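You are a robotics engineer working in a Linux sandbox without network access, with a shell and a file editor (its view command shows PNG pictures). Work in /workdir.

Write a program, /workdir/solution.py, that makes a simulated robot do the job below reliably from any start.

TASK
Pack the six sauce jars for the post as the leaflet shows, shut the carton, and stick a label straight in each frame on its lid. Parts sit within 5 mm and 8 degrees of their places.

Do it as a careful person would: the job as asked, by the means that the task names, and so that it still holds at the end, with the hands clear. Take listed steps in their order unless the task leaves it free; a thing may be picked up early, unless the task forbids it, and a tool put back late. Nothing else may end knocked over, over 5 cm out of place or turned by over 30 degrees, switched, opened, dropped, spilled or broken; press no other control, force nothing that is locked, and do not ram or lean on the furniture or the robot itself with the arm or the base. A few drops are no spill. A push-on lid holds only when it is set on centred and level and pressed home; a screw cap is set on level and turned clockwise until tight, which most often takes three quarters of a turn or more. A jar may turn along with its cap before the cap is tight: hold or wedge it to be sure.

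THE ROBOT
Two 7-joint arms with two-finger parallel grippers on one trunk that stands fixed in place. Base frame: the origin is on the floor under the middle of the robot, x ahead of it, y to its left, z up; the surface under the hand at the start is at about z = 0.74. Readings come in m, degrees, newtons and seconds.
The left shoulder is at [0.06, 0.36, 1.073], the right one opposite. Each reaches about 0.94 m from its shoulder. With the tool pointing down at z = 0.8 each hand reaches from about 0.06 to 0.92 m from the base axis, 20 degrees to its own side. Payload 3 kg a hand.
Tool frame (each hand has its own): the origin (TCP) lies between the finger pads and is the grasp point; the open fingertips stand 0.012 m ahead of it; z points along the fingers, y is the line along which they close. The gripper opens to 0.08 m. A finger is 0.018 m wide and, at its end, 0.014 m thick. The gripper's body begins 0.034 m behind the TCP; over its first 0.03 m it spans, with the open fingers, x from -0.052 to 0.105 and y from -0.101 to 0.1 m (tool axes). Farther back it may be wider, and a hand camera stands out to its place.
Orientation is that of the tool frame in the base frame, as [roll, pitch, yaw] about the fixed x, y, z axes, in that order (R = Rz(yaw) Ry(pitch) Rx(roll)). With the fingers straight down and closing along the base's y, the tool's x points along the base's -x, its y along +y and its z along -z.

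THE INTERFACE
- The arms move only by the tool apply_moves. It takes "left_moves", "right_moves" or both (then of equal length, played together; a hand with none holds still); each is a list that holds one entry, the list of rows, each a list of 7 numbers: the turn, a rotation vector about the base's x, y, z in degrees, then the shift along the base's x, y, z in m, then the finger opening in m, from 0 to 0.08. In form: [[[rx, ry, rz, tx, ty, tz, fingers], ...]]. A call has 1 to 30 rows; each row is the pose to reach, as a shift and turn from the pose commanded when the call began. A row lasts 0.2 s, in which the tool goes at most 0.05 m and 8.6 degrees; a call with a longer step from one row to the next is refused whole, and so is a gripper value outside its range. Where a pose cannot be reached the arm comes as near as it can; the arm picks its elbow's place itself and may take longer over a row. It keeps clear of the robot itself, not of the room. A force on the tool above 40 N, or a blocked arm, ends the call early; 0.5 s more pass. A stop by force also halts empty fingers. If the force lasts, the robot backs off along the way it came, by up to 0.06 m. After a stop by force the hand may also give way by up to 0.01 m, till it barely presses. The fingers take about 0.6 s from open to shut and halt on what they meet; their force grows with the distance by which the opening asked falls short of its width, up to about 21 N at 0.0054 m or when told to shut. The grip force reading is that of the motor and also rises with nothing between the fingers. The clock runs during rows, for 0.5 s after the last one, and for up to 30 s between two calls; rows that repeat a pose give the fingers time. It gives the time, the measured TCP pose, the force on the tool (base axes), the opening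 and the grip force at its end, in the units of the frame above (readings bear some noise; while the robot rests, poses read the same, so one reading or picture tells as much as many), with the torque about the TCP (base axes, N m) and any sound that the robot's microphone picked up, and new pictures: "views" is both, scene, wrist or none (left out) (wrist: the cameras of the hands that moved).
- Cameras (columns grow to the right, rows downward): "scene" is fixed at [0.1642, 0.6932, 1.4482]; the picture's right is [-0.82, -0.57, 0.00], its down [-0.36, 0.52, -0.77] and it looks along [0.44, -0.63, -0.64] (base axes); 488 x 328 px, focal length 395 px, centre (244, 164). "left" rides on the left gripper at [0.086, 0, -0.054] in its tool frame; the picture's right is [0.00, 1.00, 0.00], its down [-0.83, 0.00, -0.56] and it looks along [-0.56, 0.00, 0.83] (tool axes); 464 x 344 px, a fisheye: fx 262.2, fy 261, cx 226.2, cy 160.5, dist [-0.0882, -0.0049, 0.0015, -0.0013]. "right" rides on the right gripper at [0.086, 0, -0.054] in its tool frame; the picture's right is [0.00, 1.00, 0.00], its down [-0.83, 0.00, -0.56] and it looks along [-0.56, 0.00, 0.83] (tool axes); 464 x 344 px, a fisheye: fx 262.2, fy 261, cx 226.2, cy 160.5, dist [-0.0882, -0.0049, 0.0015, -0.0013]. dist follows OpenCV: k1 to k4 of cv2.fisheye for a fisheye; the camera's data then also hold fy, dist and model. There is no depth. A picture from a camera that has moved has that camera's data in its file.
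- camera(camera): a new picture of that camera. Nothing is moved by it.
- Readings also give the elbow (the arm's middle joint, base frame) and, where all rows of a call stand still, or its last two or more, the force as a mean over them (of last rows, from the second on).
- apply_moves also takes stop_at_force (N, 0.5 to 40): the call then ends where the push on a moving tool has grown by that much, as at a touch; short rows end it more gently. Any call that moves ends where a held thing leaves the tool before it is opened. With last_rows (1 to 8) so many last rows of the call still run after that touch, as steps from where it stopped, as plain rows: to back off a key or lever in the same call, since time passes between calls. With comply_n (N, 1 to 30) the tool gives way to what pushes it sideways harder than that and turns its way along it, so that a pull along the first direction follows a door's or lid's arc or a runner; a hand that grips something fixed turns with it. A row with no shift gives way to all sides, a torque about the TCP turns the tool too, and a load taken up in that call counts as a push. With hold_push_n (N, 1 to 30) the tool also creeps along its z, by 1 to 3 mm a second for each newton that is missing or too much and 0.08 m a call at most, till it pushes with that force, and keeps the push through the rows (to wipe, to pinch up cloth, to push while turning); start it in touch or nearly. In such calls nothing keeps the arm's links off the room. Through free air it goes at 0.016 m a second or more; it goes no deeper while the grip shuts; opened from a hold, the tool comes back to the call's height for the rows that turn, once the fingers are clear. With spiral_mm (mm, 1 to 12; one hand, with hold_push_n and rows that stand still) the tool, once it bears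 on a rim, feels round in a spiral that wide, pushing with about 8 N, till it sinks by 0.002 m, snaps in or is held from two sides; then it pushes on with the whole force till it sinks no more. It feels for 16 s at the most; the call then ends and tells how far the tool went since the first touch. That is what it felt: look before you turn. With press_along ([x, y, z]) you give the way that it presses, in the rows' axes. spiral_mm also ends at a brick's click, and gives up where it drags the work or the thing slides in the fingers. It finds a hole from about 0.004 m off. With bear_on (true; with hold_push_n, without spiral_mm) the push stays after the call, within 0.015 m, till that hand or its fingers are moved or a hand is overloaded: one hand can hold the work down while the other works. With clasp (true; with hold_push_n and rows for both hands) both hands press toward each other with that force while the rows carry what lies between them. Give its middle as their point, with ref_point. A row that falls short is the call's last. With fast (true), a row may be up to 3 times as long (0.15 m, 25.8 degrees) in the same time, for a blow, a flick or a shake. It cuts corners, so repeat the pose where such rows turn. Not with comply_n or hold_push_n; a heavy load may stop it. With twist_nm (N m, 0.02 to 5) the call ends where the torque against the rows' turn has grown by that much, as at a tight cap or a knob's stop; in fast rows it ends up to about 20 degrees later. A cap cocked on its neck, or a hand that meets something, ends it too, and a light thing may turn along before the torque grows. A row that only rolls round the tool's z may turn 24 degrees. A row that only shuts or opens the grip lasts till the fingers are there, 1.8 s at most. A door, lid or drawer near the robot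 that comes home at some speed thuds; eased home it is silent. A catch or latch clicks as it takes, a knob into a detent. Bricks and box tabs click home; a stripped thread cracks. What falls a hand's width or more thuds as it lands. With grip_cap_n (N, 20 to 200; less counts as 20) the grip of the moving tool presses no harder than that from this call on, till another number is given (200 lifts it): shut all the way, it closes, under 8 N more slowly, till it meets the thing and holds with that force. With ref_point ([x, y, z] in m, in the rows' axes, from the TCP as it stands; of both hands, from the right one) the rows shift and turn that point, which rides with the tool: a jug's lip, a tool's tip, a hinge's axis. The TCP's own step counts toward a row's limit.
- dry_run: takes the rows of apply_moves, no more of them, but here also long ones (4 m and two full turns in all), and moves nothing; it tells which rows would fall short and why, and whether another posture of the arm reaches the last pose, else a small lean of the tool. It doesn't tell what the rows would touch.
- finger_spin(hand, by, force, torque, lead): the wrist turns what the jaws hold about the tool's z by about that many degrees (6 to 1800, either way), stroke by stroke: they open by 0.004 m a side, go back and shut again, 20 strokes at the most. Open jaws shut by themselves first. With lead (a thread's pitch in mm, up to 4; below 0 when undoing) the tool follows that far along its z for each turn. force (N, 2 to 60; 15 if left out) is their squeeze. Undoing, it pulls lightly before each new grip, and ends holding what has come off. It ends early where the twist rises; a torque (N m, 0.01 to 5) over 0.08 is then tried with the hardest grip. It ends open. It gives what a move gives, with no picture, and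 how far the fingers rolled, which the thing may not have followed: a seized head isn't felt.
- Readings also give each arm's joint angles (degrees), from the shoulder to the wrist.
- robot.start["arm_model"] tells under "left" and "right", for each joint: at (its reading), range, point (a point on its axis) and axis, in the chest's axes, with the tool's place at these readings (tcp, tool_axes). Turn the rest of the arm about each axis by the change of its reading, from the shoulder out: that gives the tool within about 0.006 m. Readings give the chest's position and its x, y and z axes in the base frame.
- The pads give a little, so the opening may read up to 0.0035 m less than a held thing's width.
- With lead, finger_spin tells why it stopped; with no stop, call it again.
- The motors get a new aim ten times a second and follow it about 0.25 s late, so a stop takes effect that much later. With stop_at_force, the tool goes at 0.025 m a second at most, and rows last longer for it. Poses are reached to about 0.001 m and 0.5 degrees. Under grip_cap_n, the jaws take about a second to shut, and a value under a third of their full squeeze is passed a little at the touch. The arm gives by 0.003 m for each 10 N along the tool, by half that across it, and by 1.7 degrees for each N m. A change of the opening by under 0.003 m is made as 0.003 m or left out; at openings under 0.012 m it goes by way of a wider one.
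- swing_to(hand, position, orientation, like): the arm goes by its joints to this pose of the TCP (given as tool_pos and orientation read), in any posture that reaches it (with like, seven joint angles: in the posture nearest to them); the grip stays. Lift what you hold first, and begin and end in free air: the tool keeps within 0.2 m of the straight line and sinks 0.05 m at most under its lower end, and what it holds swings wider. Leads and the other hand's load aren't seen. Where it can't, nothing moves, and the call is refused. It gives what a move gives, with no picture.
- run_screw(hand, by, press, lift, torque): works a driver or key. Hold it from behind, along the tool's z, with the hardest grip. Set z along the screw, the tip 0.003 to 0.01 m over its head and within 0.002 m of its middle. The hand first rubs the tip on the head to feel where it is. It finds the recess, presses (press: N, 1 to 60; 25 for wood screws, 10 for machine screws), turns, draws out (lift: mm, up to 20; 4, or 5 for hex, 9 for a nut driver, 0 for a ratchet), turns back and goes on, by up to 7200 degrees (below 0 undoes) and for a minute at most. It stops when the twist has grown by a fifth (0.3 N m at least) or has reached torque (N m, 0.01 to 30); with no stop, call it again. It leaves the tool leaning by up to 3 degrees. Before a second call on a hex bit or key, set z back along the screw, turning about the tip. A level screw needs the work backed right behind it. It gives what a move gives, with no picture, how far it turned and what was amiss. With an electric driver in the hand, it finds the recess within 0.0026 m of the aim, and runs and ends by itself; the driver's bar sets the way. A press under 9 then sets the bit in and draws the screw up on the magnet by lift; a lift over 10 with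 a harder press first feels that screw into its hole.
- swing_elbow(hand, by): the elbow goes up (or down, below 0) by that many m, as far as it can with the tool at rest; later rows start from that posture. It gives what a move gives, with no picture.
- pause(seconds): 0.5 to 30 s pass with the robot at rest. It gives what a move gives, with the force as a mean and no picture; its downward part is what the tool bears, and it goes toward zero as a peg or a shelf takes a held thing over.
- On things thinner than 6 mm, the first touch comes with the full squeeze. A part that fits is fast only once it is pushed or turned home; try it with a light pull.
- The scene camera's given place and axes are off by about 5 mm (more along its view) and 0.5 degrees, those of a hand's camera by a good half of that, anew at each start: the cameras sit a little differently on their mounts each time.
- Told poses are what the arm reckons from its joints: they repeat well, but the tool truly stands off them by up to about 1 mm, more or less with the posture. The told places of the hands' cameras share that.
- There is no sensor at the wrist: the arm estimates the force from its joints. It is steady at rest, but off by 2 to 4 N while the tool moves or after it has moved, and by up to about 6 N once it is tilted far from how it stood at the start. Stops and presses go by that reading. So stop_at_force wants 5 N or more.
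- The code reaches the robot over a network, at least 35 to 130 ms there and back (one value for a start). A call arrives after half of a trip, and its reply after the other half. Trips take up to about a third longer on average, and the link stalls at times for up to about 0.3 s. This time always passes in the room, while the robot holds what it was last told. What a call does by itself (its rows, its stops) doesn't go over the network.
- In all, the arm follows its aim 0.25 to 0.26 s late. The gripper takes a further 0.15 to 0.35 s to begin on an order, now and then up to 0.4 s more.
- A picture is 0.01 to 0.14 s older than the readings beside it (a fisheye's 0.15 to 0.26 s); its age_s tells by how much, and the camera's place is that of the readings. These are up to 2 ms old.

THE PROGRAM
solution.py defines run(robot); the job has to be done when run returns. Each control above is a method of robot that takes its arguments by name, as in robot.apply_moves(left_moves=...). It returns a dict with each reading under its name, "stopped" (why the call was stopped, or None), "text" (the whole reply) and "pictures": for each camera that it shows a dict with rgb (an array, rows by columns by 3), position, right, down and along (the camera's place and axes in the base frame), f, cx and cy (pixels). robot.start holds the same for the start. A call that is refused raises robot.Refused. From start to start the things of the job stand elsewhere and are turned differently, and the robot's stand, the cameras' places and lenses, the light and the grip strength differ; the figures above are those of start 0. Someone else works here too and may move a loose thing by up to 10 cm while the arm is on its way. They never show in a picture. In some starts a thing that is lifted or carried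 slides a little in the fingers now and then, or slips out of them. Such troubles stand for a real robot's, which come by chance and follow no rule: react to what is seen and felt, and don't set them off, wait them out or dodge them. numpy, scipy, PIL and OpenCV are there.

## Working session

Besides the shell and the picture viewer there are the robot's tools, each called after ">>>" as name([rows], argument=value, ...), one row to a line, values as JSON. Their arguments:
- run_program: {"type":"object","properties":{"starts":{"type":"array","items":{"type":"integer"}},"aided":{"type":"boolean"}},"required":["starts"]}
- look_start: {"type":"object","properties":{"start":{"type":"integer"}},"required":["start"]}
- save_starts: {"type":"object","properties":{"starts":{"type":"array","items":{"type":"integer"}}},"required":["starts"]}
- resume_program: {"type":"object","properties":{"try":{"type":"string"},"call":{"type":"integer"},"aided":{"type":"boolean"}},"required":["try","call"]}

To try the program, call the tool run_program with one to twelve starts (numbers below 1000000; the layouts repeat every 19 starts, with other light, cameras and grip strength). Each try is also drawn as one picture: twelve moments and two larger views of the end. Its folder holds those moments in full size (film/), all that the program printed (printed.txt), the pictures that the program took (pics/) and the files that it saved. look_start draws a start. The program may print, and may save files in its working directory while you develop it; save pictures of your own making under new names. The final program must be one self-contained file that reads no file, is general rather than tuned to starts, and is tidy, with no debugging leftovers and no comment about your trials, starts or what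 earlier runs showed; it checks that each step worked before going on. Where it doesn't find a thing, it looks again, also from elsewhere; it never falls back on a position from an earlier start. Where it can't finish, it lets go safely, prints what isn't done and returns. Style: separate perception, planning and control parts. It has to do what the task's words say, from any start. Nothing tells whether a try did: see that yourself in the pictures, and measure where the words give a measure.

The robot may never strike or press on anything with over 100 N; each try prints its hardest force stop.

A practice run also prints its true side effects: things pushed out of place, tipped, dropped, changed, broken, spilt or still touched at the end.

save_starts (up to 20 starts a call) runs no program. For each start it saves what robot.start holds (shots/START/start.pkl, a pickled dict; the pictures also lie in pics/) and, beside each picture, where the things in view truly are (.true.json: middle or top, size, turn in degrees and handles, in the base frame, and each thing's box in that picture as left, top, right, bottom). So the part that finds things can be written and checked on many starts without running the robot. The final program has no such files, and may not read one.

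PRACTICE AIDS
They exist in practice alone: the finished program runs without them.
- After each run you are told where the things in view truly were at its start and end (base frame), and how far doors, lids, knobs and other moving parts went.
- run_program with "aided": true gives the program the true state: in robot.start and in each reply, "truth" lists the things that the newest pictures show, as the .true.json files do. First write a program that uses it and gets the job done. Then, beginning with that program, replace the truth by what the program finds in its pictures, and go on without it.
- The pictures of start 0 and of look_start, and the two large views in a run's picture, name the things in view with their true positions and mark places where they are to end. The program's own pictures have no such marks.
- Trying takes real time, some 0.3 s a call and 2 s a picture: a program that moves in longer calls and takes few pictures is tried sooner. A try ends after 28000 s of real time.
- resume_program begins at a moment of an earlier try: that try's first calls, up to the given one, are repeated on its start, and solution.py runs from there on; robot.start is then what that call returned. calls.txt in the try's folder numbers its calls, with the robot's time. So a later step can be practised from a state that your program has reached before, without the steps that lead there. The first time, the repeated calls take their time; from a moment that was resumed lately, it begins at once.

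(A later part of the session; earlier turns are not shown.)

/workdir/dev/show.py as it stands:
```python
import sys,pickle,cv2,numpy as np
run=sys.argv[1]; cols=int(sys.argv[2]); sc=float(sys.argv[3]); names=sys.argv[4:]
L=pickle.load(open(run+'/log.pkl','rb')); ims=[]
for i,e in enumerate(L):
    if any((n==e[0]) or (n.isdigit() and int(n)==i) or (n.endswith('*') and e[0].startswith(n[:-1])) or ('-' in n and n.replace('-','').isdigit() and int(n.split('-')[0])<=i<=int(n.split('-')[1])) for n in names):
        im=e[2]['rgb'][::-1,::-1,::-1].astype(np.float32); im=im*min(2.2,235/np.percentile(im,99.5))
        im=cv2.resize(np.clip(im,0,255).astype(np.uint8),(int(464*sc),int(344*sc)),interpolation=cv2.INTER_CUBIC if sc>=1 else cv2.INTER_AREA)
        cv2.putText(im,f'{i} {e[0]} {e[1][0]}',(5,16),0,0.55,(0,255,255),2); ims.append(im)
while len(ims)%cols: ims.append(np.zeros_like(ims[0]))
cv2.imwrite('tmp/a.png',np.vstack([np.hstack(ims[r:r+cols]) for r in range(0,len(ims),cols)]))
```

```bash
cd /workdir; cat dev/p0_geom.py dev/p1_view.py
```

```text
import itertools

import cv2
import numpy as np
from scipy import ndimage
from scipy.spatial.transform import Rotation

# ---------------------------------------------------------------------------
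# Geometry: poses are 4 x 4 matrices, lengths are in m, angles in degrees
# ---------------------------------------------------------------------------

MM = 0.001
X, Y, Z = np.eye(3)
DOWN = np.diag([-1.0, 1.0, -1.0, 1.0])      # fingers down, hand camera looking ahead


def shift(x=0.0, y=0.0, z=0.0):
    pose = np.eye(4)
    pose[:3, 3] = x, y, z
    return pose


def turn(axis, degrees):
    pose = np.eye(4)
    pose[:3, :3] = Rotation.from_rotvec(np.asarray(axis) * degrees, degrees=True).as_matrix()
    return pose


def upright(x, y, z, yaw=0.0):
    return shift(x, y, z) @ turn(Z, yaw)


def inverse(pose):
    out = np.eye(4)
    out[:3, :3] = pose[:3, :3].T
    out[:3, 3] = -pose[:3, :3].T @ pose[:3, 3]
    return out


def apply(pose, points):
    return np.asarray(points) @ pose[:3, :3].T + pose[:3, 3]


def nudged(pose, twist):
    """The pose after a small shift and turn (radians), both in its own axes."""
    step = shift(*twist[:3])
    step[:3, :3] = Rotation.from_rotvec(twist[3:]).as_matrix()
    return pose @ step


def twist_of(pose):
    return np.r_[pose[:3, 3], Rotation.from_matrix(pose[:3, :3]).as_rotvec()]


def yaw_of(pose):
    return np.degrees(np.arctan2(pose[1, 0] - pose[0, 1], pose[0, 0] + pose[1, 1]))


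def lean_of(pose):
    return np.degrees(np.arccos(np.clip(pose[2, 2], -1, 1)))


def wrap(degrees, period=360.0):
    return (degrees + period / 2) % period - period / 2


def unit(vectors):
    return vectors / np.maximum(np.linalg.norm(vectors, axis=-1, keepdims=True), 1e-12)


def flat_distance(a, b):
    return float(np.linalg.norm(a[:2, 3] - b[:2, 3]))

# ---------------------------------------------------------------------------
# Perception 1: pictures, and fitting models of known things to their edges
# ---------------------------------------------------------------------------

def hand_blocks(opening, margin=0.0):
    """The gripper as boxes (middle, half size) in the tool frame."""
    blocks = [((0, 0, -70 * MM), (31 * MM, 104 * MM, 36 * MM))]
    for side in (-1, 1):
        y = opening / 2
        blocks.append(((0, side * (y + 7 * MM), 1 * MM), (9 * MM, 7.5 * MM, 11 * MM)))
        blocks.append(((0, side * (y + 12 * MM), -15 * MM), (10.5 * MM, 10 * MM, 7 * MM)))
        blocks.append(((0, side * (y + 16 * MM), -28 * MM), (10.5 * MM, 11 * MM, 7 * MM)))
    return [(np.array(middle), np.array(half) + margin) for middle, half in blocks]


def crosses_box(eye, points, middle, half):
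    """Which of the sight lines from the eye to the points pass through a box."""
    way = points - eye
    way = np.where(np.abs(way) < 1e-9, 1e-9, way)
    low, high = (middle - half - eye) / way, (middle + half - eye) / way
    enter, leave = np.minimum(low, high).max(axis=-1), np.maximum(low, high).min(axis=-1)
    return (enter < leave) & (enter < 1) & (leave > 0)


def crosses_drum(eye, points, radius, bottom, top):
    """Which of the sight lines pass through a cylinder round the z axis."""
    way = points - eye
    a = np.maximum((way[..., :2] ** 2).sum(axis=-1), 1e-12)
    b = way[..., :2] @ eye[:2]
    root = np.sqrt(np.maximum(b * b - a * (eye[:2] @ eye[:2] - radius ** 2), 0))
    rise = np.where(np.abs(way[..., 2]) < 1e-9, 1e-9, way[..., 2])
    low, high = (bottom - eye[2]) / rise, (top - eye[2]) / rise
    enter = np.maximum((-b - root) / a, np.minimum(low, high))
    leave = np.minimum((-b + root) / a, np.maximum(low, high))
    return (enter < leave) & (enter < 1) & (leave > 0)


class Mount:
    """How far a hand camera truly sits from its told place."""

    def __init__(self):
        self.pose = np.eye(4)


class View:
    """One picture of a hand camera, balanced so that the bench is grey."""

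    LENS_RADIUS = 252
    TINTS = {"light": (0.30, 0.45, 0.25), "brown": (1, 0, -1), "gold": (0.3, 0.9, -1.2),
             "red": (1, -1, 0), "pink": (1.3, -1.4, 0.1), "dark": (-0.30, -0.45, -0.25)}

    def __init__(self, picture, tool, opening, mount):
        axes = np.column_stack([picture["right"], picture["down"], picture["along"]])
        self.told = shift(*picture["position"])
        self.told[:3, :3] = Rotation.from_matrix(axes).as_matrix()
        self.tool, self.opening, self.mount = tool, opening, mount
        self.focal = np.array([picture["f"], picture.get("fy", picture["f"])])
        self.centre = np.array([picture["cx"], picture["cy"]]) - 0.5
        self.bend = np.r_[1.0, picture.get("dist", np.zeros(4))]
        raw = picture["rgb"].astype(np.float32)
        self.size = raw.shape[1::-1]
        self.grid = np.stack(np.meshgrid(*map(np.arange, self.size)), axis=-1).astype(float)
        self.open = self._open_pixels()
        self.rgb = raw / self._bench_colour(raw)
        self.layers = {}

    @property
    def pose(self):
        return self.told @ self.mount.pose

    @property
    def eye(self):
        return self.pose[:3, 3]

    def _open_pixels(self):
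        """Pixels inside the lens circle that do not show the hand itself."""
        coarse = self.grid[::2, ::2]
        to_tool = inverse(self.tool)
        eye, far = apply(to_tool, self.eye), apply(to_tool, self.eye + self.rays(coarse))
        free = np.linalg.norm(coarse - self.centre, axis=-1) < self.LENS_RADIUS
        for middle, half in hand_blocks(self.opening, 2.5 * MM):
            free &= ~crosses_box(eye, far, middle, half)
        free[[0, -1], :] = free[:, [0, -1]] = False
        return cv2.resize(free.astype(np.uint8), self.size, interpolation=cv2.INTER_NEAREST) > 0

    def _bench_colour(self, raw):
        """The bench is the bluest of the large, fairly bright areas."""
        pixels = cv2.blur(raw, (5, 5))[self.open][::7] + 1
        pixels = pixels[pixels.sum(axis=1) > 0.7 * np.median(pixels.sum(axis=1))]
        warmth = pixels[:, 0] / pixels[:, 2]
        low, high = np.percentile(warmth, [4, 22])
        return np.median(pixels[(warmth >= low) & (warmth <= high)], axis=0).astype(np.float32)

    def layer(self, tint):
        if tint not in self.layers:
            self.layers[tint] = self.rgb @ np.float32(self.TINTS[tint])
        return self.layers[tint]

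    def project(self, points):
        local = apply(inverse(self.pose), points)
        across = np.maximum(np.hypot(local[..., 0], local[..., 1]), 1e-9)
        angle = np.minimum(np.arctan2(across, local[..., 2]), 1.5)
        radius = angle * np.polyval(self.bend[::-1], angle ** 2)
        return self.centre + self.focal * local[..., :2] * (radius / across)[..., None]

    def rays(self, pixels):
        flat = (np.asarray(pixels, float) - self.centre) / self.focal
        radius = np.maximum(np.linalg.norm(flat, axis=-1), 1e-9)
        angles = np.linspace(0, 1.5, 300)
        angle = np.interp(radius, angles * np.polyval(self.bend[::-1], angles ** 2), angles)
        local = np.concatenate([flat * (np.sin(angle) / radius)[..., None], np.cos(angle)[..., None]], axis=-1)
        return local @ self.pose[:3, :3].T

    def onto_level(self, pixels, z):
        rays = self.rays(pixels)
        return self.eye + rays * ((z - self.eye[2]) / np.minimum(rays[..., 2:], -1e-3))

    def shows(self, pixels):
        column = np.clip(np.rint(pixels[..., 0]).astype(int), 0, self.size[0] - 1)
        row = np.clip(np.rint(pixels[..., 1]).astype(int), 0, self.size[1] - 1)
        return self.open[row, column]

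    @staticmethod
    def sample(layer, pixels):
        return ndimage.map_coordinates(layer, [pixels[..., 1], pixels[..., 0]], order=1, mode="nearest")


class Shape:
    """A model of a thing: marks along its edges, and solids that block the sight.

    A mark has a place, the edge's direction, a direction towards the side on which
    its tint is stronger, and the radius of the rod whose outline it is (or zero).
    """

    def __init__(self):
        self.points, self.tangents, self.inward = np.zeros((3, 0, 3))
        self.radii, self.tints = np.zeros(0), np.zeros(0, dtype="U12")
        self.boxes, self.drums = [], []

    def marks(self, points, tangents, inward, tint, radius=0.0):
        count = len(points)
        self.points = np.vstack([self.points, points])
        self.tangents = np.vstack([self.tangents, np.broadcast_to(tangents, (count, 3))])
        self.inward = np.vstack([self.inward, np.broadcast_to(inward, (count, 3))])
        self.radii = np.r_[self.radii, np.full(count, radius)]
        self.tints = np.r_[self.tints, [tint] * count]

    def line(self, start, end, inward, tint, count, radius=0.0):
        start, end = np.array(start, float), np.array(end, float)
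        shares = (np.arange(count)[:, None] + 1.0) / (count + 1)
        self.marks(start + shares * (end - start), unit(end - start), inward, tint, radius)

    def rectangle(self, half_x, half_y, z, tint, counts, sense=1, x=0.0, y=0.0):
        for side in (-1, 1):
            self.line((x - half_x, y + side * half_y, z), (x + half_x, y + side * half_y, z),
                      -sense * side * Y, tint, counts[0])
            self.line((x + side * half_x, y - half_y, z), (x + side * half_x, y + half_y, z),
                      -sense * side * X, tint, counts[1])

    def circle(self, radius, z, tint, count, sense=1, x=0.0, y=0.0, rod=0.0):
        angles = np.linspace(0, 2 * np.pi, count, endpoint=False)
        outward = np.column_stack([np.cos(angles), np.sin(angles), 0 * angles])
        self.marks(outward * radius + (x, y, z), np.cross(Z, outward), -sense * outward, tint, rod)

    def box(self, low, high):
        low, high = np.array(low, float), np.array(high, float)
        self.boxes.append(((low + high) / 2, np.abs(high - low) / 2))

    def blocks(self, eye, points, margin):
        hidden = np.zeros(points.shape[:-1], bool)
        for middle, half in self.boxes:
            hidden |= crosses_box(eye, points, middle, np.maximum(half + margin, 1e-5))
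        for radius, bottom, top in self.drums:
            hidden |= crosses_drum(eye, points, radius + margin, bottom - margin, top + margin)
        return hidden


class Thing:
    """A shape at a pose, with how well the pictures bore that pose out (0 to 1)."""

    def __init__(self, shape, pose):
        self.shape, self.pose, self.support, self.marks_seen = shape, pose, 0.0, 0

    @property
    def place(self):
        return self.pose[:3, 3]

    def hides(self, eye, points, margin):
        to_local = inverse(self.pose)
        return self.shape.blocks(apply(to_local, eye), apply(to_local, points), margin)

    def outline(self, view, others=()):
        """The marks in sight: their places, pixels, picture normals and tints."""
        shape, axes = self.shape, self.pose[:3, :3]
        points, tangents = apply(self.pose, shape.points), shape.tangents @ axes.T
        sight = unit(points - view.eye)
        across = np.cross(tangents, sight)
        broad = np.linalg.norm(across, axis=1) > 0.3
        across = unit(across)
        facing = (across * (shape.inward @ axes.T)).sum(axis=1)
        across *= np.where(shape.radii != 0, np.sign(shape.radii), np.sign(facing))[:, None]
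        points = points - across * np.abs(shape.radii)[:, None]
        pixels = view.project(points)
        along = unit(view.project(points + tangents * MM) - pixels)
        normals = np.column_stack([-along[:, 1], along[:, 0]])
        normals *= np.sign(((view.project(points + across * MM) - pixels) * normals).sum(axis=1))[:, None]
        seen = broad & view.shows(pixels) & ((np.abs(facing) > 0.1) | (shape.radii != 0))
        seen &= ~self.hides(view.eye, points, -0.3 * MM)
        for other in others:
            if other is not self:
                seen &= ~other.hides(view.eye, points - 2 * MM * sight, 1.0 * MM)
        return points[seen], pixels[seen], normals[seen], shape.tints[seen]


def edge_profiles(view, pixels, normals, tints, reach):
    """How strongly each mark's edge shows at offsets along its normal."""
    offsets = np.arange(-reach - 1.0, reach + 1.01, 0.5)
    along = np.column_stack([normals[:, 1], -normals[:, 0]])
    spots = (pixels[:, None, None] + offsets[:, None, None] * normals[:, None, None]
             + np.array([-1.0, 0.0, 1.0])[:, None] * along[:, None, None])
    light = view.sample(view.layer("light"), spots).mean(axis=2)
    strength = np.zeros((len(pixels), len(offsets) - 2))
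    for tint in np.unique(tints):
        rows = tints == tint
        for name in tint.split("|"):
            if name == "line":
                profile = light[rows]
                padded = np.pad(profile, ((0, 0), (3, 3)), mode="edge")
                value = (np.minimum(padded[:, :-6], padded[:, 6:]) - profile)[:, 1:-1] * 2
            else:
                profile = view.sample(view.layer(name), spots[rows]).mean(axis=2)
                value = profile[:, 2:] - profile[:, :-2]
            strength[rows] = np.maximum(strength[rows], value)
    return offsets[1:-1], strength / (light.mean(axis=1, keepdims=True) + 0.3)


def find_edges(view, pixels, normals, tints, reach):
    """For each mark: the offset in pixels to its edge, and a weight from 0 to 1."""
    offsets, strength = edge_profiles(view, pixels, normals, tints, reach)
    left, middle, right = strength[:, :-2], strength[:, 1:-1], strength[:, 2:]
    peaks = np.where((middle >= left) & (middle > right), middle, 0)
    best = np.argmax(np.sqrt(peaks) * np.exp(-0.5 * (offsets[1:-1] / reach) ** 2), axis=1)
    rows = np.arange(len(pixels))
    a, b, c = left[rows, best], middle[rows, best], right[rows, best]
    offset = offsets[1:-1][best] + 0.5 * np.clip((c - a) / np.maximum(2 * (2 * b - a - c), 1e-6), -0.5, 0.5)
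    return offset, np.clip((peaks[rows, best] - 0.015) / 0.045, 0, 1)


def edge_equations(thing, view, others, reach):
    """Offsets of the edges, weights, and their rates with the thing's and the camera's twist."""
    points, pixels, normals, tints = thing.outline(view, others)
    if len(points) == 0:
        return np.zeros(0), np.zeros(0), np.zeros((0, 6)), np.zeros((0, 6))
    offset, weight = find_edges(view, pixels, normals, tints, reach)
    rate = np.column_stack([((view.project(points + axis * 1e-4) - pixels) * normals).sum(axis=1) / 1e-4
                            for axis in (X, Y, Z)])

    def by_twist(pose):
        return np.hstack([rate @ pose[:3, :3], np.cross(points - pose[:3, 3], rate) @ pose[:3, :3]])

    return offset, weight, by_twist(thing.pose), -by_twist(view.pose)


def spread(x, y, z, roll, pitch, yaw):
    """How far a pose may stray, in mm and degrees about its own axes."""
    return np.maximum(np.r_[np.array([x, y, z]) * MM, np.radians([roll, pitch, yaw])], 1e-6)


ON_BENCH = spread(30, 30, 0, 0, 0, 20)
MOUNT_SPREAD = spread(3, 3, 3, 0.3, 0.3, 0.3)
ARM_SPREAD = spread(0.3, 0.3, 0.3, 0.04, 0.04, 0.04)
EDGE_NOISE = 1.0        # pixels; generous, since neighbouring marks err alike


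def fit(things, views, freedom=ON_BENCH, others=(), reaches=(6, 4, 3, 2, 1.5, 1.5), mounts=()):
    """Move the things (and the given camera mounts) until their edges match the pictures."""
    bodies = list(things) + list(mounts)
    homes = [thing.pose.copy() for thing in things] + [np.eye(4)] * len(mounts)
    spreads = np.concatenate([np.broadcast_to(freedom, (len(things), 6)).ravel()] + [MOUNT_SPREAD] * len(mounts))
    size = 6 * len(bodies)
    for reach in reaches:
        strayed = np.concatenate([twist_of(inverse(home) @ body.pose) for home, body in zip(homes, bodies)])
        matrix, pull = np.diag(spreads ** -2.0), -strayed / spreads ** 2
        agreed, seen = np.zeros((2, len(things)))
        for view in views:
            own, own_pull = np.zeros((size + 6, size + 6)), np.zeros(size + 6)
            for index, thing in enumerate(things):
                offset, weight, by_thing, by_camera = edge_equations(thing, view, [*things, *others], reach)
                agreed[index] += ((weight > 0.2) & (np.abs(offset) < 1.0)).sum()
                seen[index] += len(offset)
                rows = np.zeros((len(offset), size + 6))
                rows[:, 6 * index:6 * index + 6], rows[:, size:] = by_thing, by_camera
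                if view.mount in mounts:
                    column = 6 * bodies.index(view.mount)
                    rows[:, column:column + 6] = by_camera
                weight = weight / (1 + (offset / (0.45 * reach)) ** 2) / EDGE_NOISE ** 2
                own += rows.T @ (rows * weight[:, None])
                own_pull += rows.T @ (offset * weight)
            # Each picture has a small pose error of its own, which is solved away here.
            gain = own[:size, size:] @ np.linalg.inv(own[size:, size:] + np.diag(ARM_SPREAD ** -2.0))
            matrix += own[:size, :size] - gain @ own[size:, :size]
            pull += own_pull[:size] - gain @ own_pull[size:]
        for body, step in zip(bodies, np.linalg.solve(matrix, pull).reshape(-1, 6)):
            body.pose = nudged(body.pose, step)
    for thing, good, count in zip(things, agreed, seen):
        thing.support, thing.marks_seen = good / max(count, 1), int(count)
```

>>> resume_program(try="runs/006_start0", call=244, aided=true)

```text
start 0: the program ran to its end; ended at 346 s after 33 calls; force stops 0; side effects: jp bill is still touched; jp warn is still touched; picture: runs/007_start0/film.png
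truly, at the start (base frame, m): jar carton middle [0.654, -0.001, 0.763], turned -90.0 degrees; foam pad middle [0.455, 0.018, 0.745], turned -100.0 degrees; long divider middle [0.535, 0.299, 0.764], turned -101.0 degrees; short divider middle [0.493, 0.307, 0.764], turned -101.0 degrees; short divider middle [0.452, 0.315, 0.764], turned -101.0 degrees; net sleeve middle [0.396, -0.159, 0.764], turned 85.0 degrees; sauce jar middle [0.586, -0.164, 0.775], turned -130.0 degrees; net sleeve middle [0.418, -0.246, 0.764], turned 107.0 degrees; sauce jar middle [0.59, -0.252, 0.775], turned -111.0 degrees; net sleeve middle [0.418, -0.33, 0.764], turned 124.0 degrees; sauce jar middle [0.586, -0.343, 0.775], turned -97.0 degrees; net sleeve middle [0.497, -0.129, 0.764], turned 118.0 degrees; sauce jar middle [0.698, -0.167, 0.775], turned -67.0 degrees; net sleeve middle [0.501, -0.212, 0.764], turned 170.0 degrees; sauce jar middle [0.708, -0.243, 0.775], turned -36.0 degrees; net sleeve middle [0.516, -0.337, 0.764], turned -172.0 degrees
truly, at the end (base frame, m): jar carton middle [0.66, -0.002, 0.763], turned -91.0 degrees; foam pad middle [0.454, 0.018, 0.745], turned -100.0 degrees; long divider middle [0.533, 0.299, 0.764], turned -102.0 degrees; net sleeve middle [0.396, -0.159, 0.764], turned 85.0 degrees; net sleeve middle [0.418, -0.246, 0.764], turned 107.0 degrees; sauce jar middle [0.59, -0.252, 0.775], turned -111.0 degrees; net sleeve middle [0.418, -0.33, 0.764], turned 124.0 degrees; sauce jar middle [0.586, -0.343, 0.775], turned -97.0 degrees; sauce jar middle [0.698, -0.167, 0.775], turned -67.0 degrees; sauce jar middle [0.708, -0.243, 0.775], turned -36.0 degrees; net sleeve middle [0.516, -0.337, 0.764], turned -172.0 degrees; sauce jar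 middle [0.707, -0.326, 0.775], turned -48.0 degrees; carton lid middle [0.661, -0.002, 0.815], turned -91.0 degrees; address label middle [0.825, 0.396, 0.895], turned -87.0 degrees; fragile label middle [0.824, 0.398, 0.891], turned -85.0 degrees; label feeder middle [0.823, 0.355, 0.782], turned -87.0 degrees
1 -0.2] F [-1.7 -0.3 -0.5] T [-0.01, 0.12, -0.2] op 0.0005 gf 21.1 stop None ['stops so far: 1, the hardest at 55 N']
   PIC low2
   PIC low2
t318.7 left [634.2 -55.8 859.5 | 130.20 -0.20 89.00] err [0.1 0.  0.1] [0.3 0.3 0.3] F [-0.8 -0.7 -0.5] T [-0.02, 0.12, -0.27] op 0.0165 gf 0.0 stop None ['stops so far: 1, the hardest at 55 N']
   PIC open
   PIC open
t321.8 left [604.8 -55.2 862.5 | 130.00 0.20 89.00] err [ 0.3  0.3 -0.5] [ 0.  -0.1 -0.2] F [-0.4  0.2 -0.6] T [-0.07, 0.1, -0.22] op 0.0165 gf 0.0 stop None ['stops so far: 1, the hardest at 55 N']
   PIC back
   PIC back
t324.4 left [600.2 -55.6 931.7 | 130.00 0.20 89.00] err [-0.3 -0.1  0.7] [ 0.  -0.1 -0.2] F [-0.2 -0.4 -1.2] T [-0.16, 0.11, -0.18] op 0.0165 gf 0.0 stop None ['stops so far: 1, the hardest at 55 N']
   PIC away
t328.1 left [649.9 390.1 1000.1 | 159.80 -0.10 93.00] err [-0.1  0.1  0.1] [-0.2  0.1  0. ] F [-0.6 -0.2 -0.8] T [-0.11, 0.0, 0.0] op 0.0165 gf 0.1 stop None ['stops so far: 1, the hardest at 55 N']
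t330.1 left [762.9 392.6 885.0 | 150.20 -0.30 93.10] err [ 0.3 -0.3 -1. ] [0.2 0.3 0.1] F [-0.6  0.2 -1. ] T [0.01, 0.07, -0.2] op 0.0505 gf 0.0 stop None ['stops so far: 1, the hardest at 55 N']
t333.6 left [773.2 393.4 832.2 | 150.00 0.10 93.10] err [-0.3 -0.1  0.2] [-0.  -0.  -0.1] F [-0.1 -0.8 -0.3] T [-0.01, 0.14, -0.13] op 0.0505 gf 0.0 stop None ['stops so far: 1, the hardest at 55 N']
   PIC a_in
[6.8, 41.7, -6.2, 106.8, 31.6, 2.0, -114.9]
t335.1 left [773.3 393.1 840.3 | 150.00 0.10 93.10] err [-0.2 -0.4  0.3] [-0.  -0.  -0.1] F [-1.5 -0.4 -0.3] T [0.02, -0.01, -0.22] op 0.0354 gf 0.1 stop None ['stops so far: 1, the hardest at 55 N']
   PIC a_1
t336.6 left [777.0 393.9 842.7 | 150.00 0.10 93.10] err [ 0.5  0.3 -0.3] [-0.  -0.  -0.1] F [-1.6  0.1 -1. ] T [-0.1, -0.02, -0.15] op 0.0205 gf 0.1 stop None ['stops so far: 1, the hardest at 55 N']
   PIC a_2
t338.0 left [776.0 394.3 843.6 | 150.10 0.10 92.50] err [-1.   0.4  0.9] [ 0.1 -0.3  0.5] F [-4.6  0.2  0.3] T [-0.13, -0.03, -0.21] op 0.0008 gf 21.3 stop None ['stops so far: 1, the hardest at 55 N']
   PIC a_shut
t342.7 left [802.7 394.3 893.4 | 149.70 -0.10 93.00] err [ 1.4 -0.6 -0.1] [-0.3  0.1  0.1] F [-0.3 -0.8 -1. ] T [-0.02, 0.14, -0.13] op 0.0008 gf 21.0 stop None ['stops so far: 1, the hardest at 55 N']
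t346.0 left [806.9 395.7 925.4 | 149.70 -0.10 93.00] err [-0.6  0.4 -0.6] [-0.3  0.1  0.1] F [ 0.1  0.4 -1.4] T [-0.1, 0.18, -0.15] op 0.0011 gf 20.8 stop None ['stops so far: 1, the hardest at 55 N']
   PIC a_up
```

```bash
cd /workdir; cat runs/007_start0/printed.txt | cut -c1-220; python3 dev/show.py runs/007_start0 4 1 0-15
```

```text
t303.8 right [620.3 -200.1 930.3 | 180.00 15.20 -89.90] err [ 0.3 -0.1  0.3] [-0.  -0.2 -0.1] F [ 0.6  0.5 -1.9] T [-0.14, 0.01, -0.19] op 0.0799 gf 0.0 stop None ['stops so far: 1, the hardest at 55 N']
t308.0 left [642.3 -57.3 921.4 | 130.20 -0.20 88.90] err [-0.2 -1.1  0.4] [0.2 0.1 0.2] F [-0.6  1.2  0.2] T [-0.16, 0.19, -0.22] op 0.0005 gf 20.8 stop None ['stops so far: 1, the hardest at 55 N']
[81.5, 44.6, -52.6, 110.3, -43.3, 2.2, 1.9]
t310.4 left [642.3 -55.7 887.2 | 129.90 0.20 89.00] err [-0.2  0.5  0.2] [-0.1 -0.1 -0.2] F [-0.6  0.2  0. ] T [-0.06, 0.23, -0.13] op 0.0005 gf 21.1 stop None ['stops so far: 1, the hardest at 55 N']
   PIC hover
   PIC hover
t312.7 left [642.2 -55.9 877.3 | 130.20 -0.20 89.00] err [0.7 0.3 0.3] [0.2 0.1 0.2] F [-0.9  0.7 -0.5] T [-0.16, 0.09, -0.14] op 0.0005 gf 21.1 stop None ['stops so far: 1, the hardest at 55 N']
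   PIC touch
t315.0 left [641.1 -56.5 866.2 | 129.90 0.20 89.00] err [-0.4 -0.3 -0.8] [-0.1 -0.1 -0.2] F [-1.8  0.3 -0.5] T [-0.14, 0.08, -0.28] op 0.0005 gf 20.8 stop None ['stops so far: 1, the hardest at 55 N']
   PIC low1
t317.0 left [634.1 -55.8 859.4 | 129.90 0.20 89.00] err [-0.4  0.2  0.4] [-0.1 -0.1 -0.2] F [-1.7 -0.3 -0.5] T [-0.01, 0.12, -0.2] op 0.0005 gf 21.1 stop None ['stops so far: 1, the hardest at 55 N']
   PIC low2
   PIC low2
t318.7 left [634.2 -55.8 859.5 | 130.20 -0.20 89.00] err [0.1 0.  0.1] [0.3 0.3 0.3] F [-0.8 -0.7 -0.5] T [-0.02, 0.12, -0.27] op 0.0165 gf 0.0 stop None ['stops so far: 1, the hardest at 55 N']
   PIC open
   PIC open
t321.8 left [604.8 -55.2 862.5 | 130.00 0.20 89.00] err [ 0.3  0.3 -0.5] [ 0.  -0.1 -0.2] F [-0.4  0.2 -0.6] T [-0.07, 0.1, -0.22] op 0.0165 gf 0.0 stop None ['stops so far: 1, the hardest at 55 N']
   PIC back
   PIC back
t324.4 left [600.2 -55.6 931.7 | 130.00 0.20 89.00] err [-0.3 -0.1  0.7] [ 0.  -0.1 -0.2] F [-0.2 -0.4 -1.2] T [-0.16, 0.11, -0.18] op 0.0165 gf 0.0 stop None ['stops so far: 1, the hardest at 55 N']
   PIC away
t328.1 left [649.9 390.1 1000.1 | 159.80 -0.10 93.00] err [-0.1  0.1  0.1] [-0.2  0.1  0. ] F [-0.6 -0.2 -0.8] T [-0.11, 0.0, 0.0] op 0.0165 gf 0.1 stop None ['stops so far: 1, the hardest at 55 N']
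t330.1 left [762.9 392.6 885.0 | 150.20 -0.30 93.10] err [ 0.3 -0.3 -1. ] [0.2 0.3 0.1] F [-0.6  0.2 -1. ] T [0.01, 0.07, -0.2] op 0.0505 gf 0.0 stop None ['stops so far: 1, the hardest at 55 N']
t333.6 left [773.2 393.4 832.2 | 150.00 0.10 93.10] err [-0.3 -0.1  0.2] [-0.  -0.  -0.1] F [-0.1 -0.8 -0.3] T [-0.01, 0.14, -0.13] op 0.0505 gf 0.0 stop None ['stops so far: 1, the hardest at 55 N']
   PIC a_in
[6.8, 41.7, -6.2, 106.8, 31.6, 2.0, -114.9]
t335.1 left [773.3 393.1 840.3 | 150.00 0.10 93.10] err [-0.2 -0.4  0.3] [-0.  -0.  -0.1] F [-1.5 -0.4 -0.3] T [0.02, -0.01, -0.22] op 0.0354 gf 0.1 stop None ['stops so far: 1, the hardest at 55 N']
   PIC a_1
t336.6 left [777.0 393.9 842.7 | 150.00 0.10 93.10] err [ 0.5  0.3 -0.3] [-0.  -0.  -0.1] F [-1.6  0.1 -1. ] T [-0.1, -0.02, -0.15] op 0.0205 gf 0.1 stop None ['stops so far: 1, the hardest at 55 N']
   PIC a_2
t338.0 left [776.0 394.3 843.6 | 150.10 0.10 92.50] err [-1.   0.4  0.9] [ 0.1 -0.3  0.5] F [-4.6  0.2  0.3] T [-0.13, -0.03, -0.21] op 0.0008 gf 21.3 stop None ['stops so far: 1, the hardest at 55 N']
   PIC a_shut
t342.7 left [802.7 394.3 893.4 | 149.70 -0.10 93.00] err [ 1.4 -0.6 -0.1] [-0.3  0.1  0.1] F [-0.3 -0.8 -1. ] T [-0.02, 0.14, -0.13] op 0.0008 gf 21.0 stop None ['stops so far: 1, the hardest at 55 N']
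t346.0 left [806.9 395.7 925.4 | 149.70 -0.10 93.00] err [-0.6  0.4 -0.6] [-0.3  0.1  0.1] F [ 0.1  0.4 -1.4] T [-0.1, 0.18, -0.15] op 0.0011 gf 20.8 stop None ['stops so far: 1, the hardest at 55 N']
   PIC a_up
```

View /workdir/tmp/a.png

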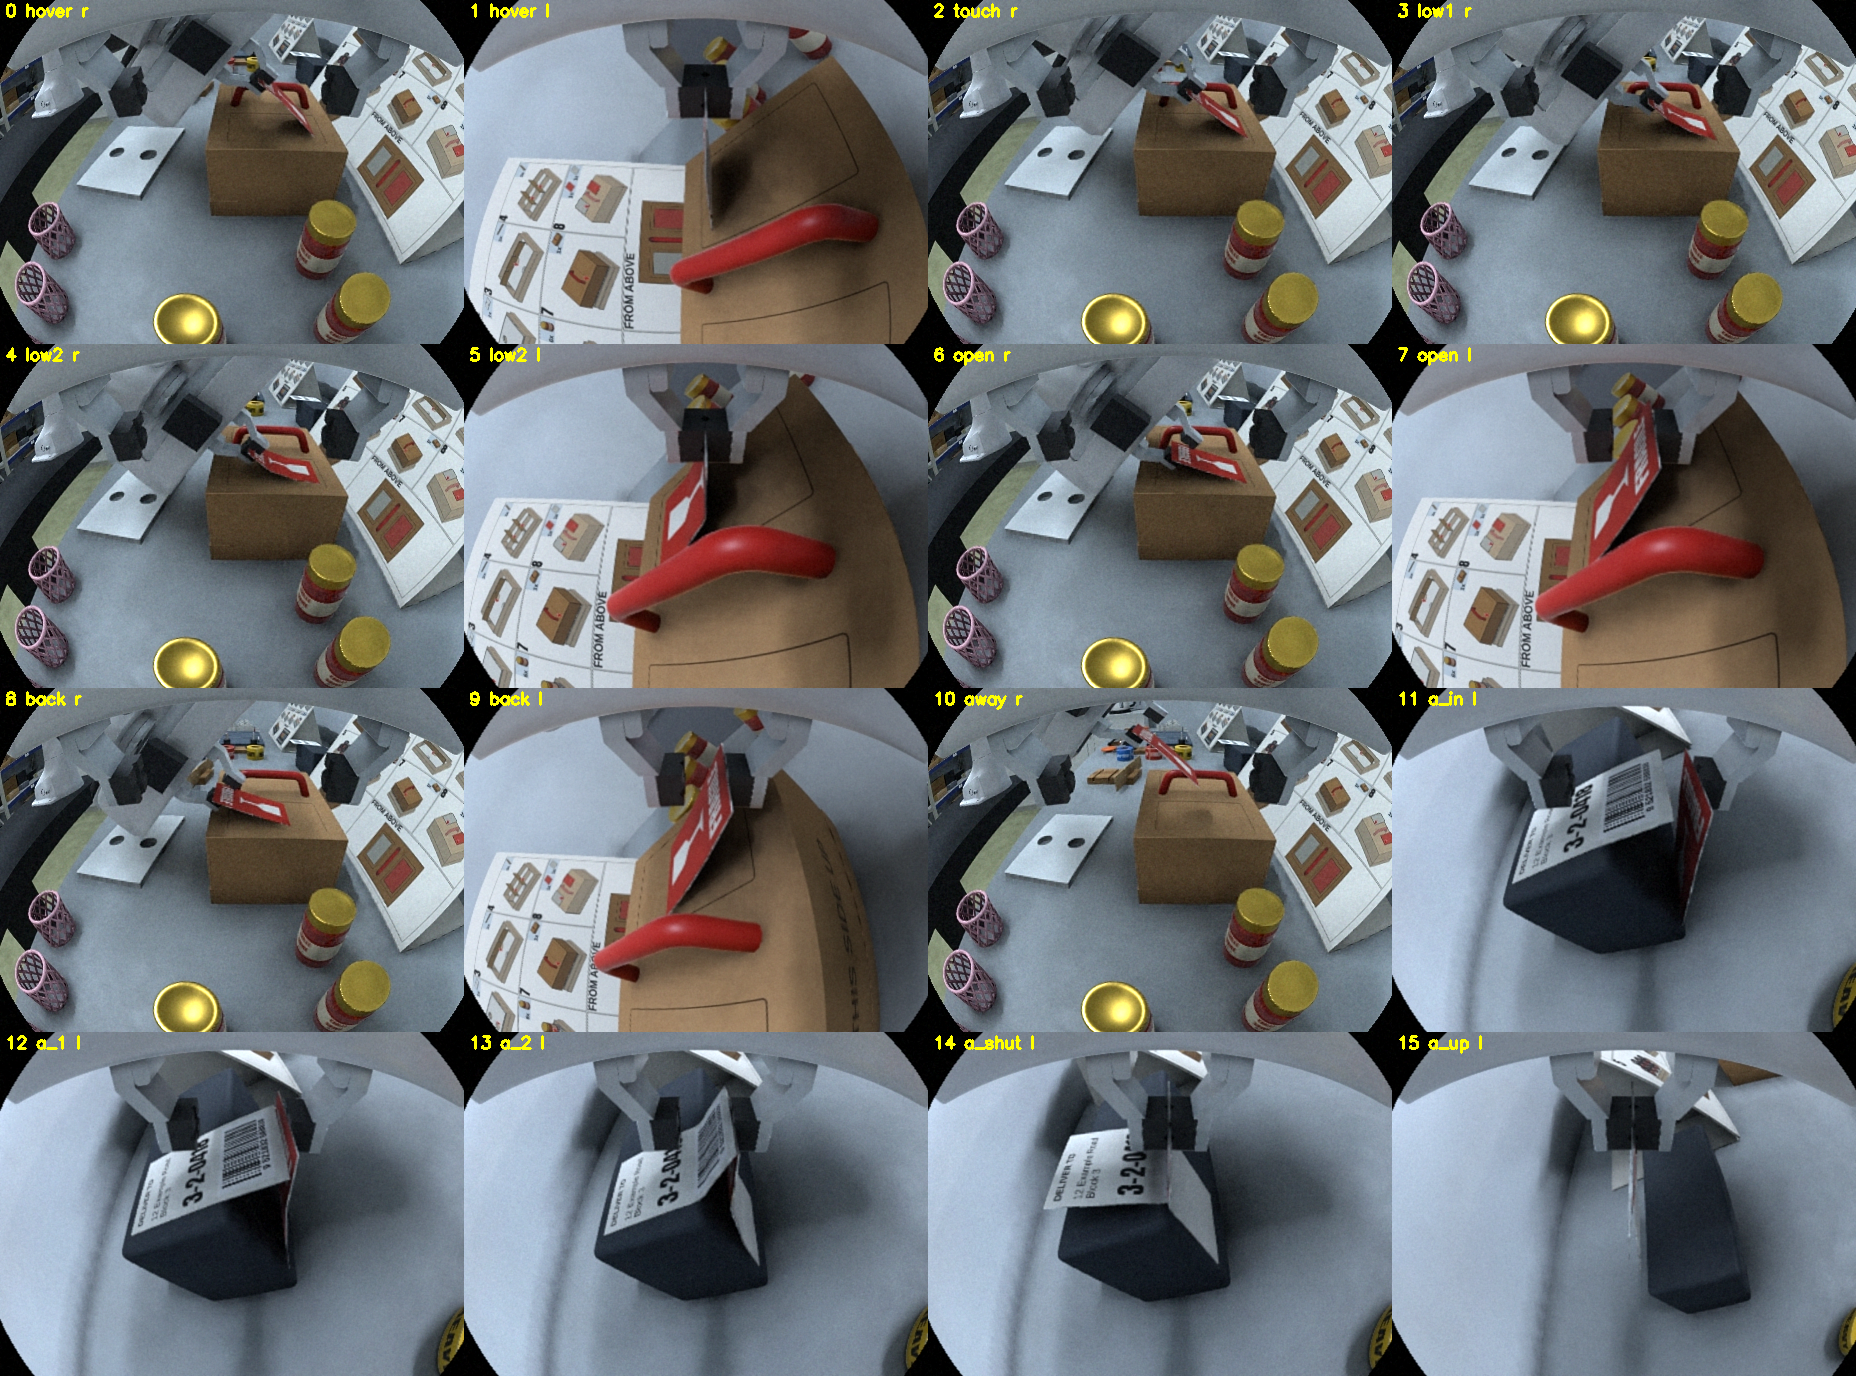

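```bash
cd /workdir; cat dev/show.py; cat dev/tools.py; cat dev/env.py; python3 - <<'E'
import pickle,cv2,numpy as np
L=pickle.load(open('runs/007_start0/log.pkl','rb'))
out=[]
for i,box in ((4,(215,75,335,165)),(5,(150,60,330,195+20)),(13,(110,40,330,250)),(14,(110,40,330,250))):
    im=L[i][2]['rgb'][::-1,::-1]
    c=im[box[1]:box[3],box[0]:box[2]]
    s=600/c.shape[0]
    out.append(cv2.resize(c,None,fx=s,fy=s,interpolation=cv2.INTER_CUBIC)[:600])
a=np.hstack(out[:2]); b=np.hstack(out[2:])
w=max(a.shape[1],b.shape[1])
im=np.vstack([np.pad(a,((0,0),(0,w-a.shape[1]),(0,0))),np.pad(b,((0,0),(0,w-b.shape[1]),(0,0)))])
cv2.imwrite('tmp/b.png',im[...,::-1])
E
```

```text
import sys,pickle,cv2,numpy as np
run=sys.argv[1]; cols=int(sys.argv[2]); sc=float(sys.argv[3]); names=sys.argv[4:]
L=pickle.load(open(run+'/log.pkl','rb')); ims=[]
for i,e in enumerate(L):
    if any((n==e[0]) or (n.isdigit() and int(n)==i) or (n.endswith('*') and e[0].startswith(n[:-1])) or ('-' in n and n.replace('-','').isdigit() and int(n.split('-')[0])<=i<=int(n.split('-')[1])) for n in names):
        im=e[2]['rgb'][::-1,::-1,::-1].astype(np.float32); im=im*min(2.2,235/np.percentile(im,99.5))
        im=cv2.resize(np.clip(im,0,255).astype(np.uint8),(int(464*sc),int(344*sc)),interpolation=cv2.INTER_CUBIC if sc>=1 else cv2.INTER_AREA)
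        cv2.putText(im,f'{i} {e[0]} {e[1][0]}',(5,16),0,0.55,(0,255,255),2); ims.append(im)
while len(ims)%cols: ims.append(np.zeros_like(ims[0]))
cv2.imwrite('tmp/a.png',np.vstack([np.hstack(ims[r:r+cols]) for r in range(0,len(ims),cols)]))
import pickle, glob, os, sys, json
def load_parts(*names):
    return '\n'.join(open(f'/workdir/dev/{n}.py').read() for n in names)
def draw(view, things, others=(), scale=3, crop=True, pad=25):
    im=np.clip(view.rgb*110,0,255).astype(np.uint8)[...,::-1].copy()
    im[~view.open]//=2
    im=cv2.resize(im,None,fx=scale,fy=scale,interpolation=cv2.INTER_CUBIC)
    allp=[]
    for t in things:
        P,px,n,tints=t.outline(view,[*things,*others])
        if not len(P): continue
        off,w=find_edges(view,px,n,tints,1.5); allp.append(px)
        for p,o,ww in zip(px,off,w):
            col=(0,255,0) if (ww>0.2 and abs(o)<1) else (0,0,255)
            cv2.circle(im,tuple(np.rint(((p+0.5)*scale-0.5)*16).astype(int)),16,col,-1,cv2.LINE_AA,4)
    if crop and allp:
        a=np.vstack(allp); lo=np.maximum(a.min(0)-pad,0).astype(int)*scale; hi=(a.max(0)+pad).astype(int)*scale
        im=im[lo[1]:hi[1],lo[0]:hi[0]]
    return im[::-1,::-1].copy()
def sheet(ims,out,width=1500):
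    rows=[];cur=[];w=0
    for im in ims:
        if cur and w+im.shape[1]>width: rows.append(cur);cur=[];w=0
        cur.append(im);w+=im.shape[1]
    rows.append(cur)
    W=max(sum(i.shape[1] for i in r) for r in rows)
    o=[]
    for r in rows:
        H=max(i.shape[0] for i in r)
        row=np.hstack([np.pad(i,((0,H-i.shape[0]),(0,0),(0,0))) for i in r])
        o.append(np.pad(row,((0,2),(0,W-row.shape[1]),(0,0))))
    cv2.imwrite(out,np.vstack(o))
CAM_IN_TOOL=np.eye(4); _a=np.radians(34.3)
CAM_IN_TOOL[:3,:3]=np.column_stack([[0,1,0],[-np.cos(_a),0,-np.sin(_a)],[-np.sin(_a),0,np.cos(_a)]]); CAM_IN_TOOL[:3,3]=[0.0863,0,-0.0545]
def view_of(pic,mount,opening=0.08):
    T=shift(*pic['position']); T[:3,:3]=Rotation.from_matrix(np.column_stack([pic['right'],pic['down'],pic['along']])).as_matrix()
    return View(pic,T@inverse(CAM_IN_TOOL),opening,mount)
def desc(T): 
    e=Rotation.from_matrix(T[:3,:3]).as_euler('xyz',degrees=True)
    return '[%.1f %.1f %.1f | %.2f %.2f %.2f]'%(*(T[:3,3]*1000),*e)
def measure(make,params,pose,views,freedom,iters=(5,3,3,2,2,1.5,1.5,1.5),sig=3.0,fixed=()):
    """fit the shape's parameters (mm) and its pose"""
    names=[k for k in params if k not in fixed]; p0=dict(params); params=dict(params)
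    th=Thing(make(**params),pose); home=pose.copy()
    for reach in iters:
        A=np.diag(np.r_[freedom**-2.0,np.full(len(names),sig**-2.0)]); b=-np.r_[twist_of(inverse(home)@th.pose)/freedom**2,[(params[k]-p0[k])/sig**2 for k in names]]
        res=[]
        for v in views:
            P,px,n,tints=th.outline(v)
            if not len(P): continue
            off,w,Jt,Jc=edge_equations(th,v,[],reach)
            # index of visible marks
            full=apply(th.pose,th.shape.points)
            s0=th.shape; tints0=s0.tints.copy(); s0.tints=np.array([str(i) for i in range(len(full))]); idx=th.outline(v)[3].astype(int); s0.tints=tints0
            J=[]
            for k in names:
                s=make(**{**params,k:params[k]+0.1}); d=apply(th.pose,s.points)[idx]-full[idx]
                dr=(np.abs(s.radii)-np.abs(s0.radii))[idx]
                rate=Jt[:,:3]@th.pose[:3,:3].T
                J.append(((rate*d).sum(1)-np.linalg.norm(rate,axis=1)*dr)/0.1)
            J=np.hstack([Jt,np.array(J).T.reshape(len(Jt),-1)]); w=w/(1+(off/(0.45*reach))**2)
            A+=J.T@(J*w[:,None]); b+=J.T@(off*w); res.append(off[w>0.1])
        x=np.linalg.solve(A,b); th.pose=nudged(th.pose,x[:6])
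        for k,dv in zip(names,x[6:]): params[k]+=dv
        th.shape=make(**params)
    res=np.concatenate(res); sd=np.sqrt(np.diag(np.linalg.inv(A)))[6:]
    print(desc(th.pose),{k:(round(params[k],2),round(s,2)) for k,s in zip(names,sd)},'rms',res.std().round(2),len(res))
    return th
import os
for _n in ('p0_geom','p1_view','p2_things','p3_plan','p4_control','p5_job','tools'):
    _f=f'/workdir/dev/{_n}.py'
    if os.path.exists(_f): exec(compile(open(_f).read(),_f,'exec'))
```

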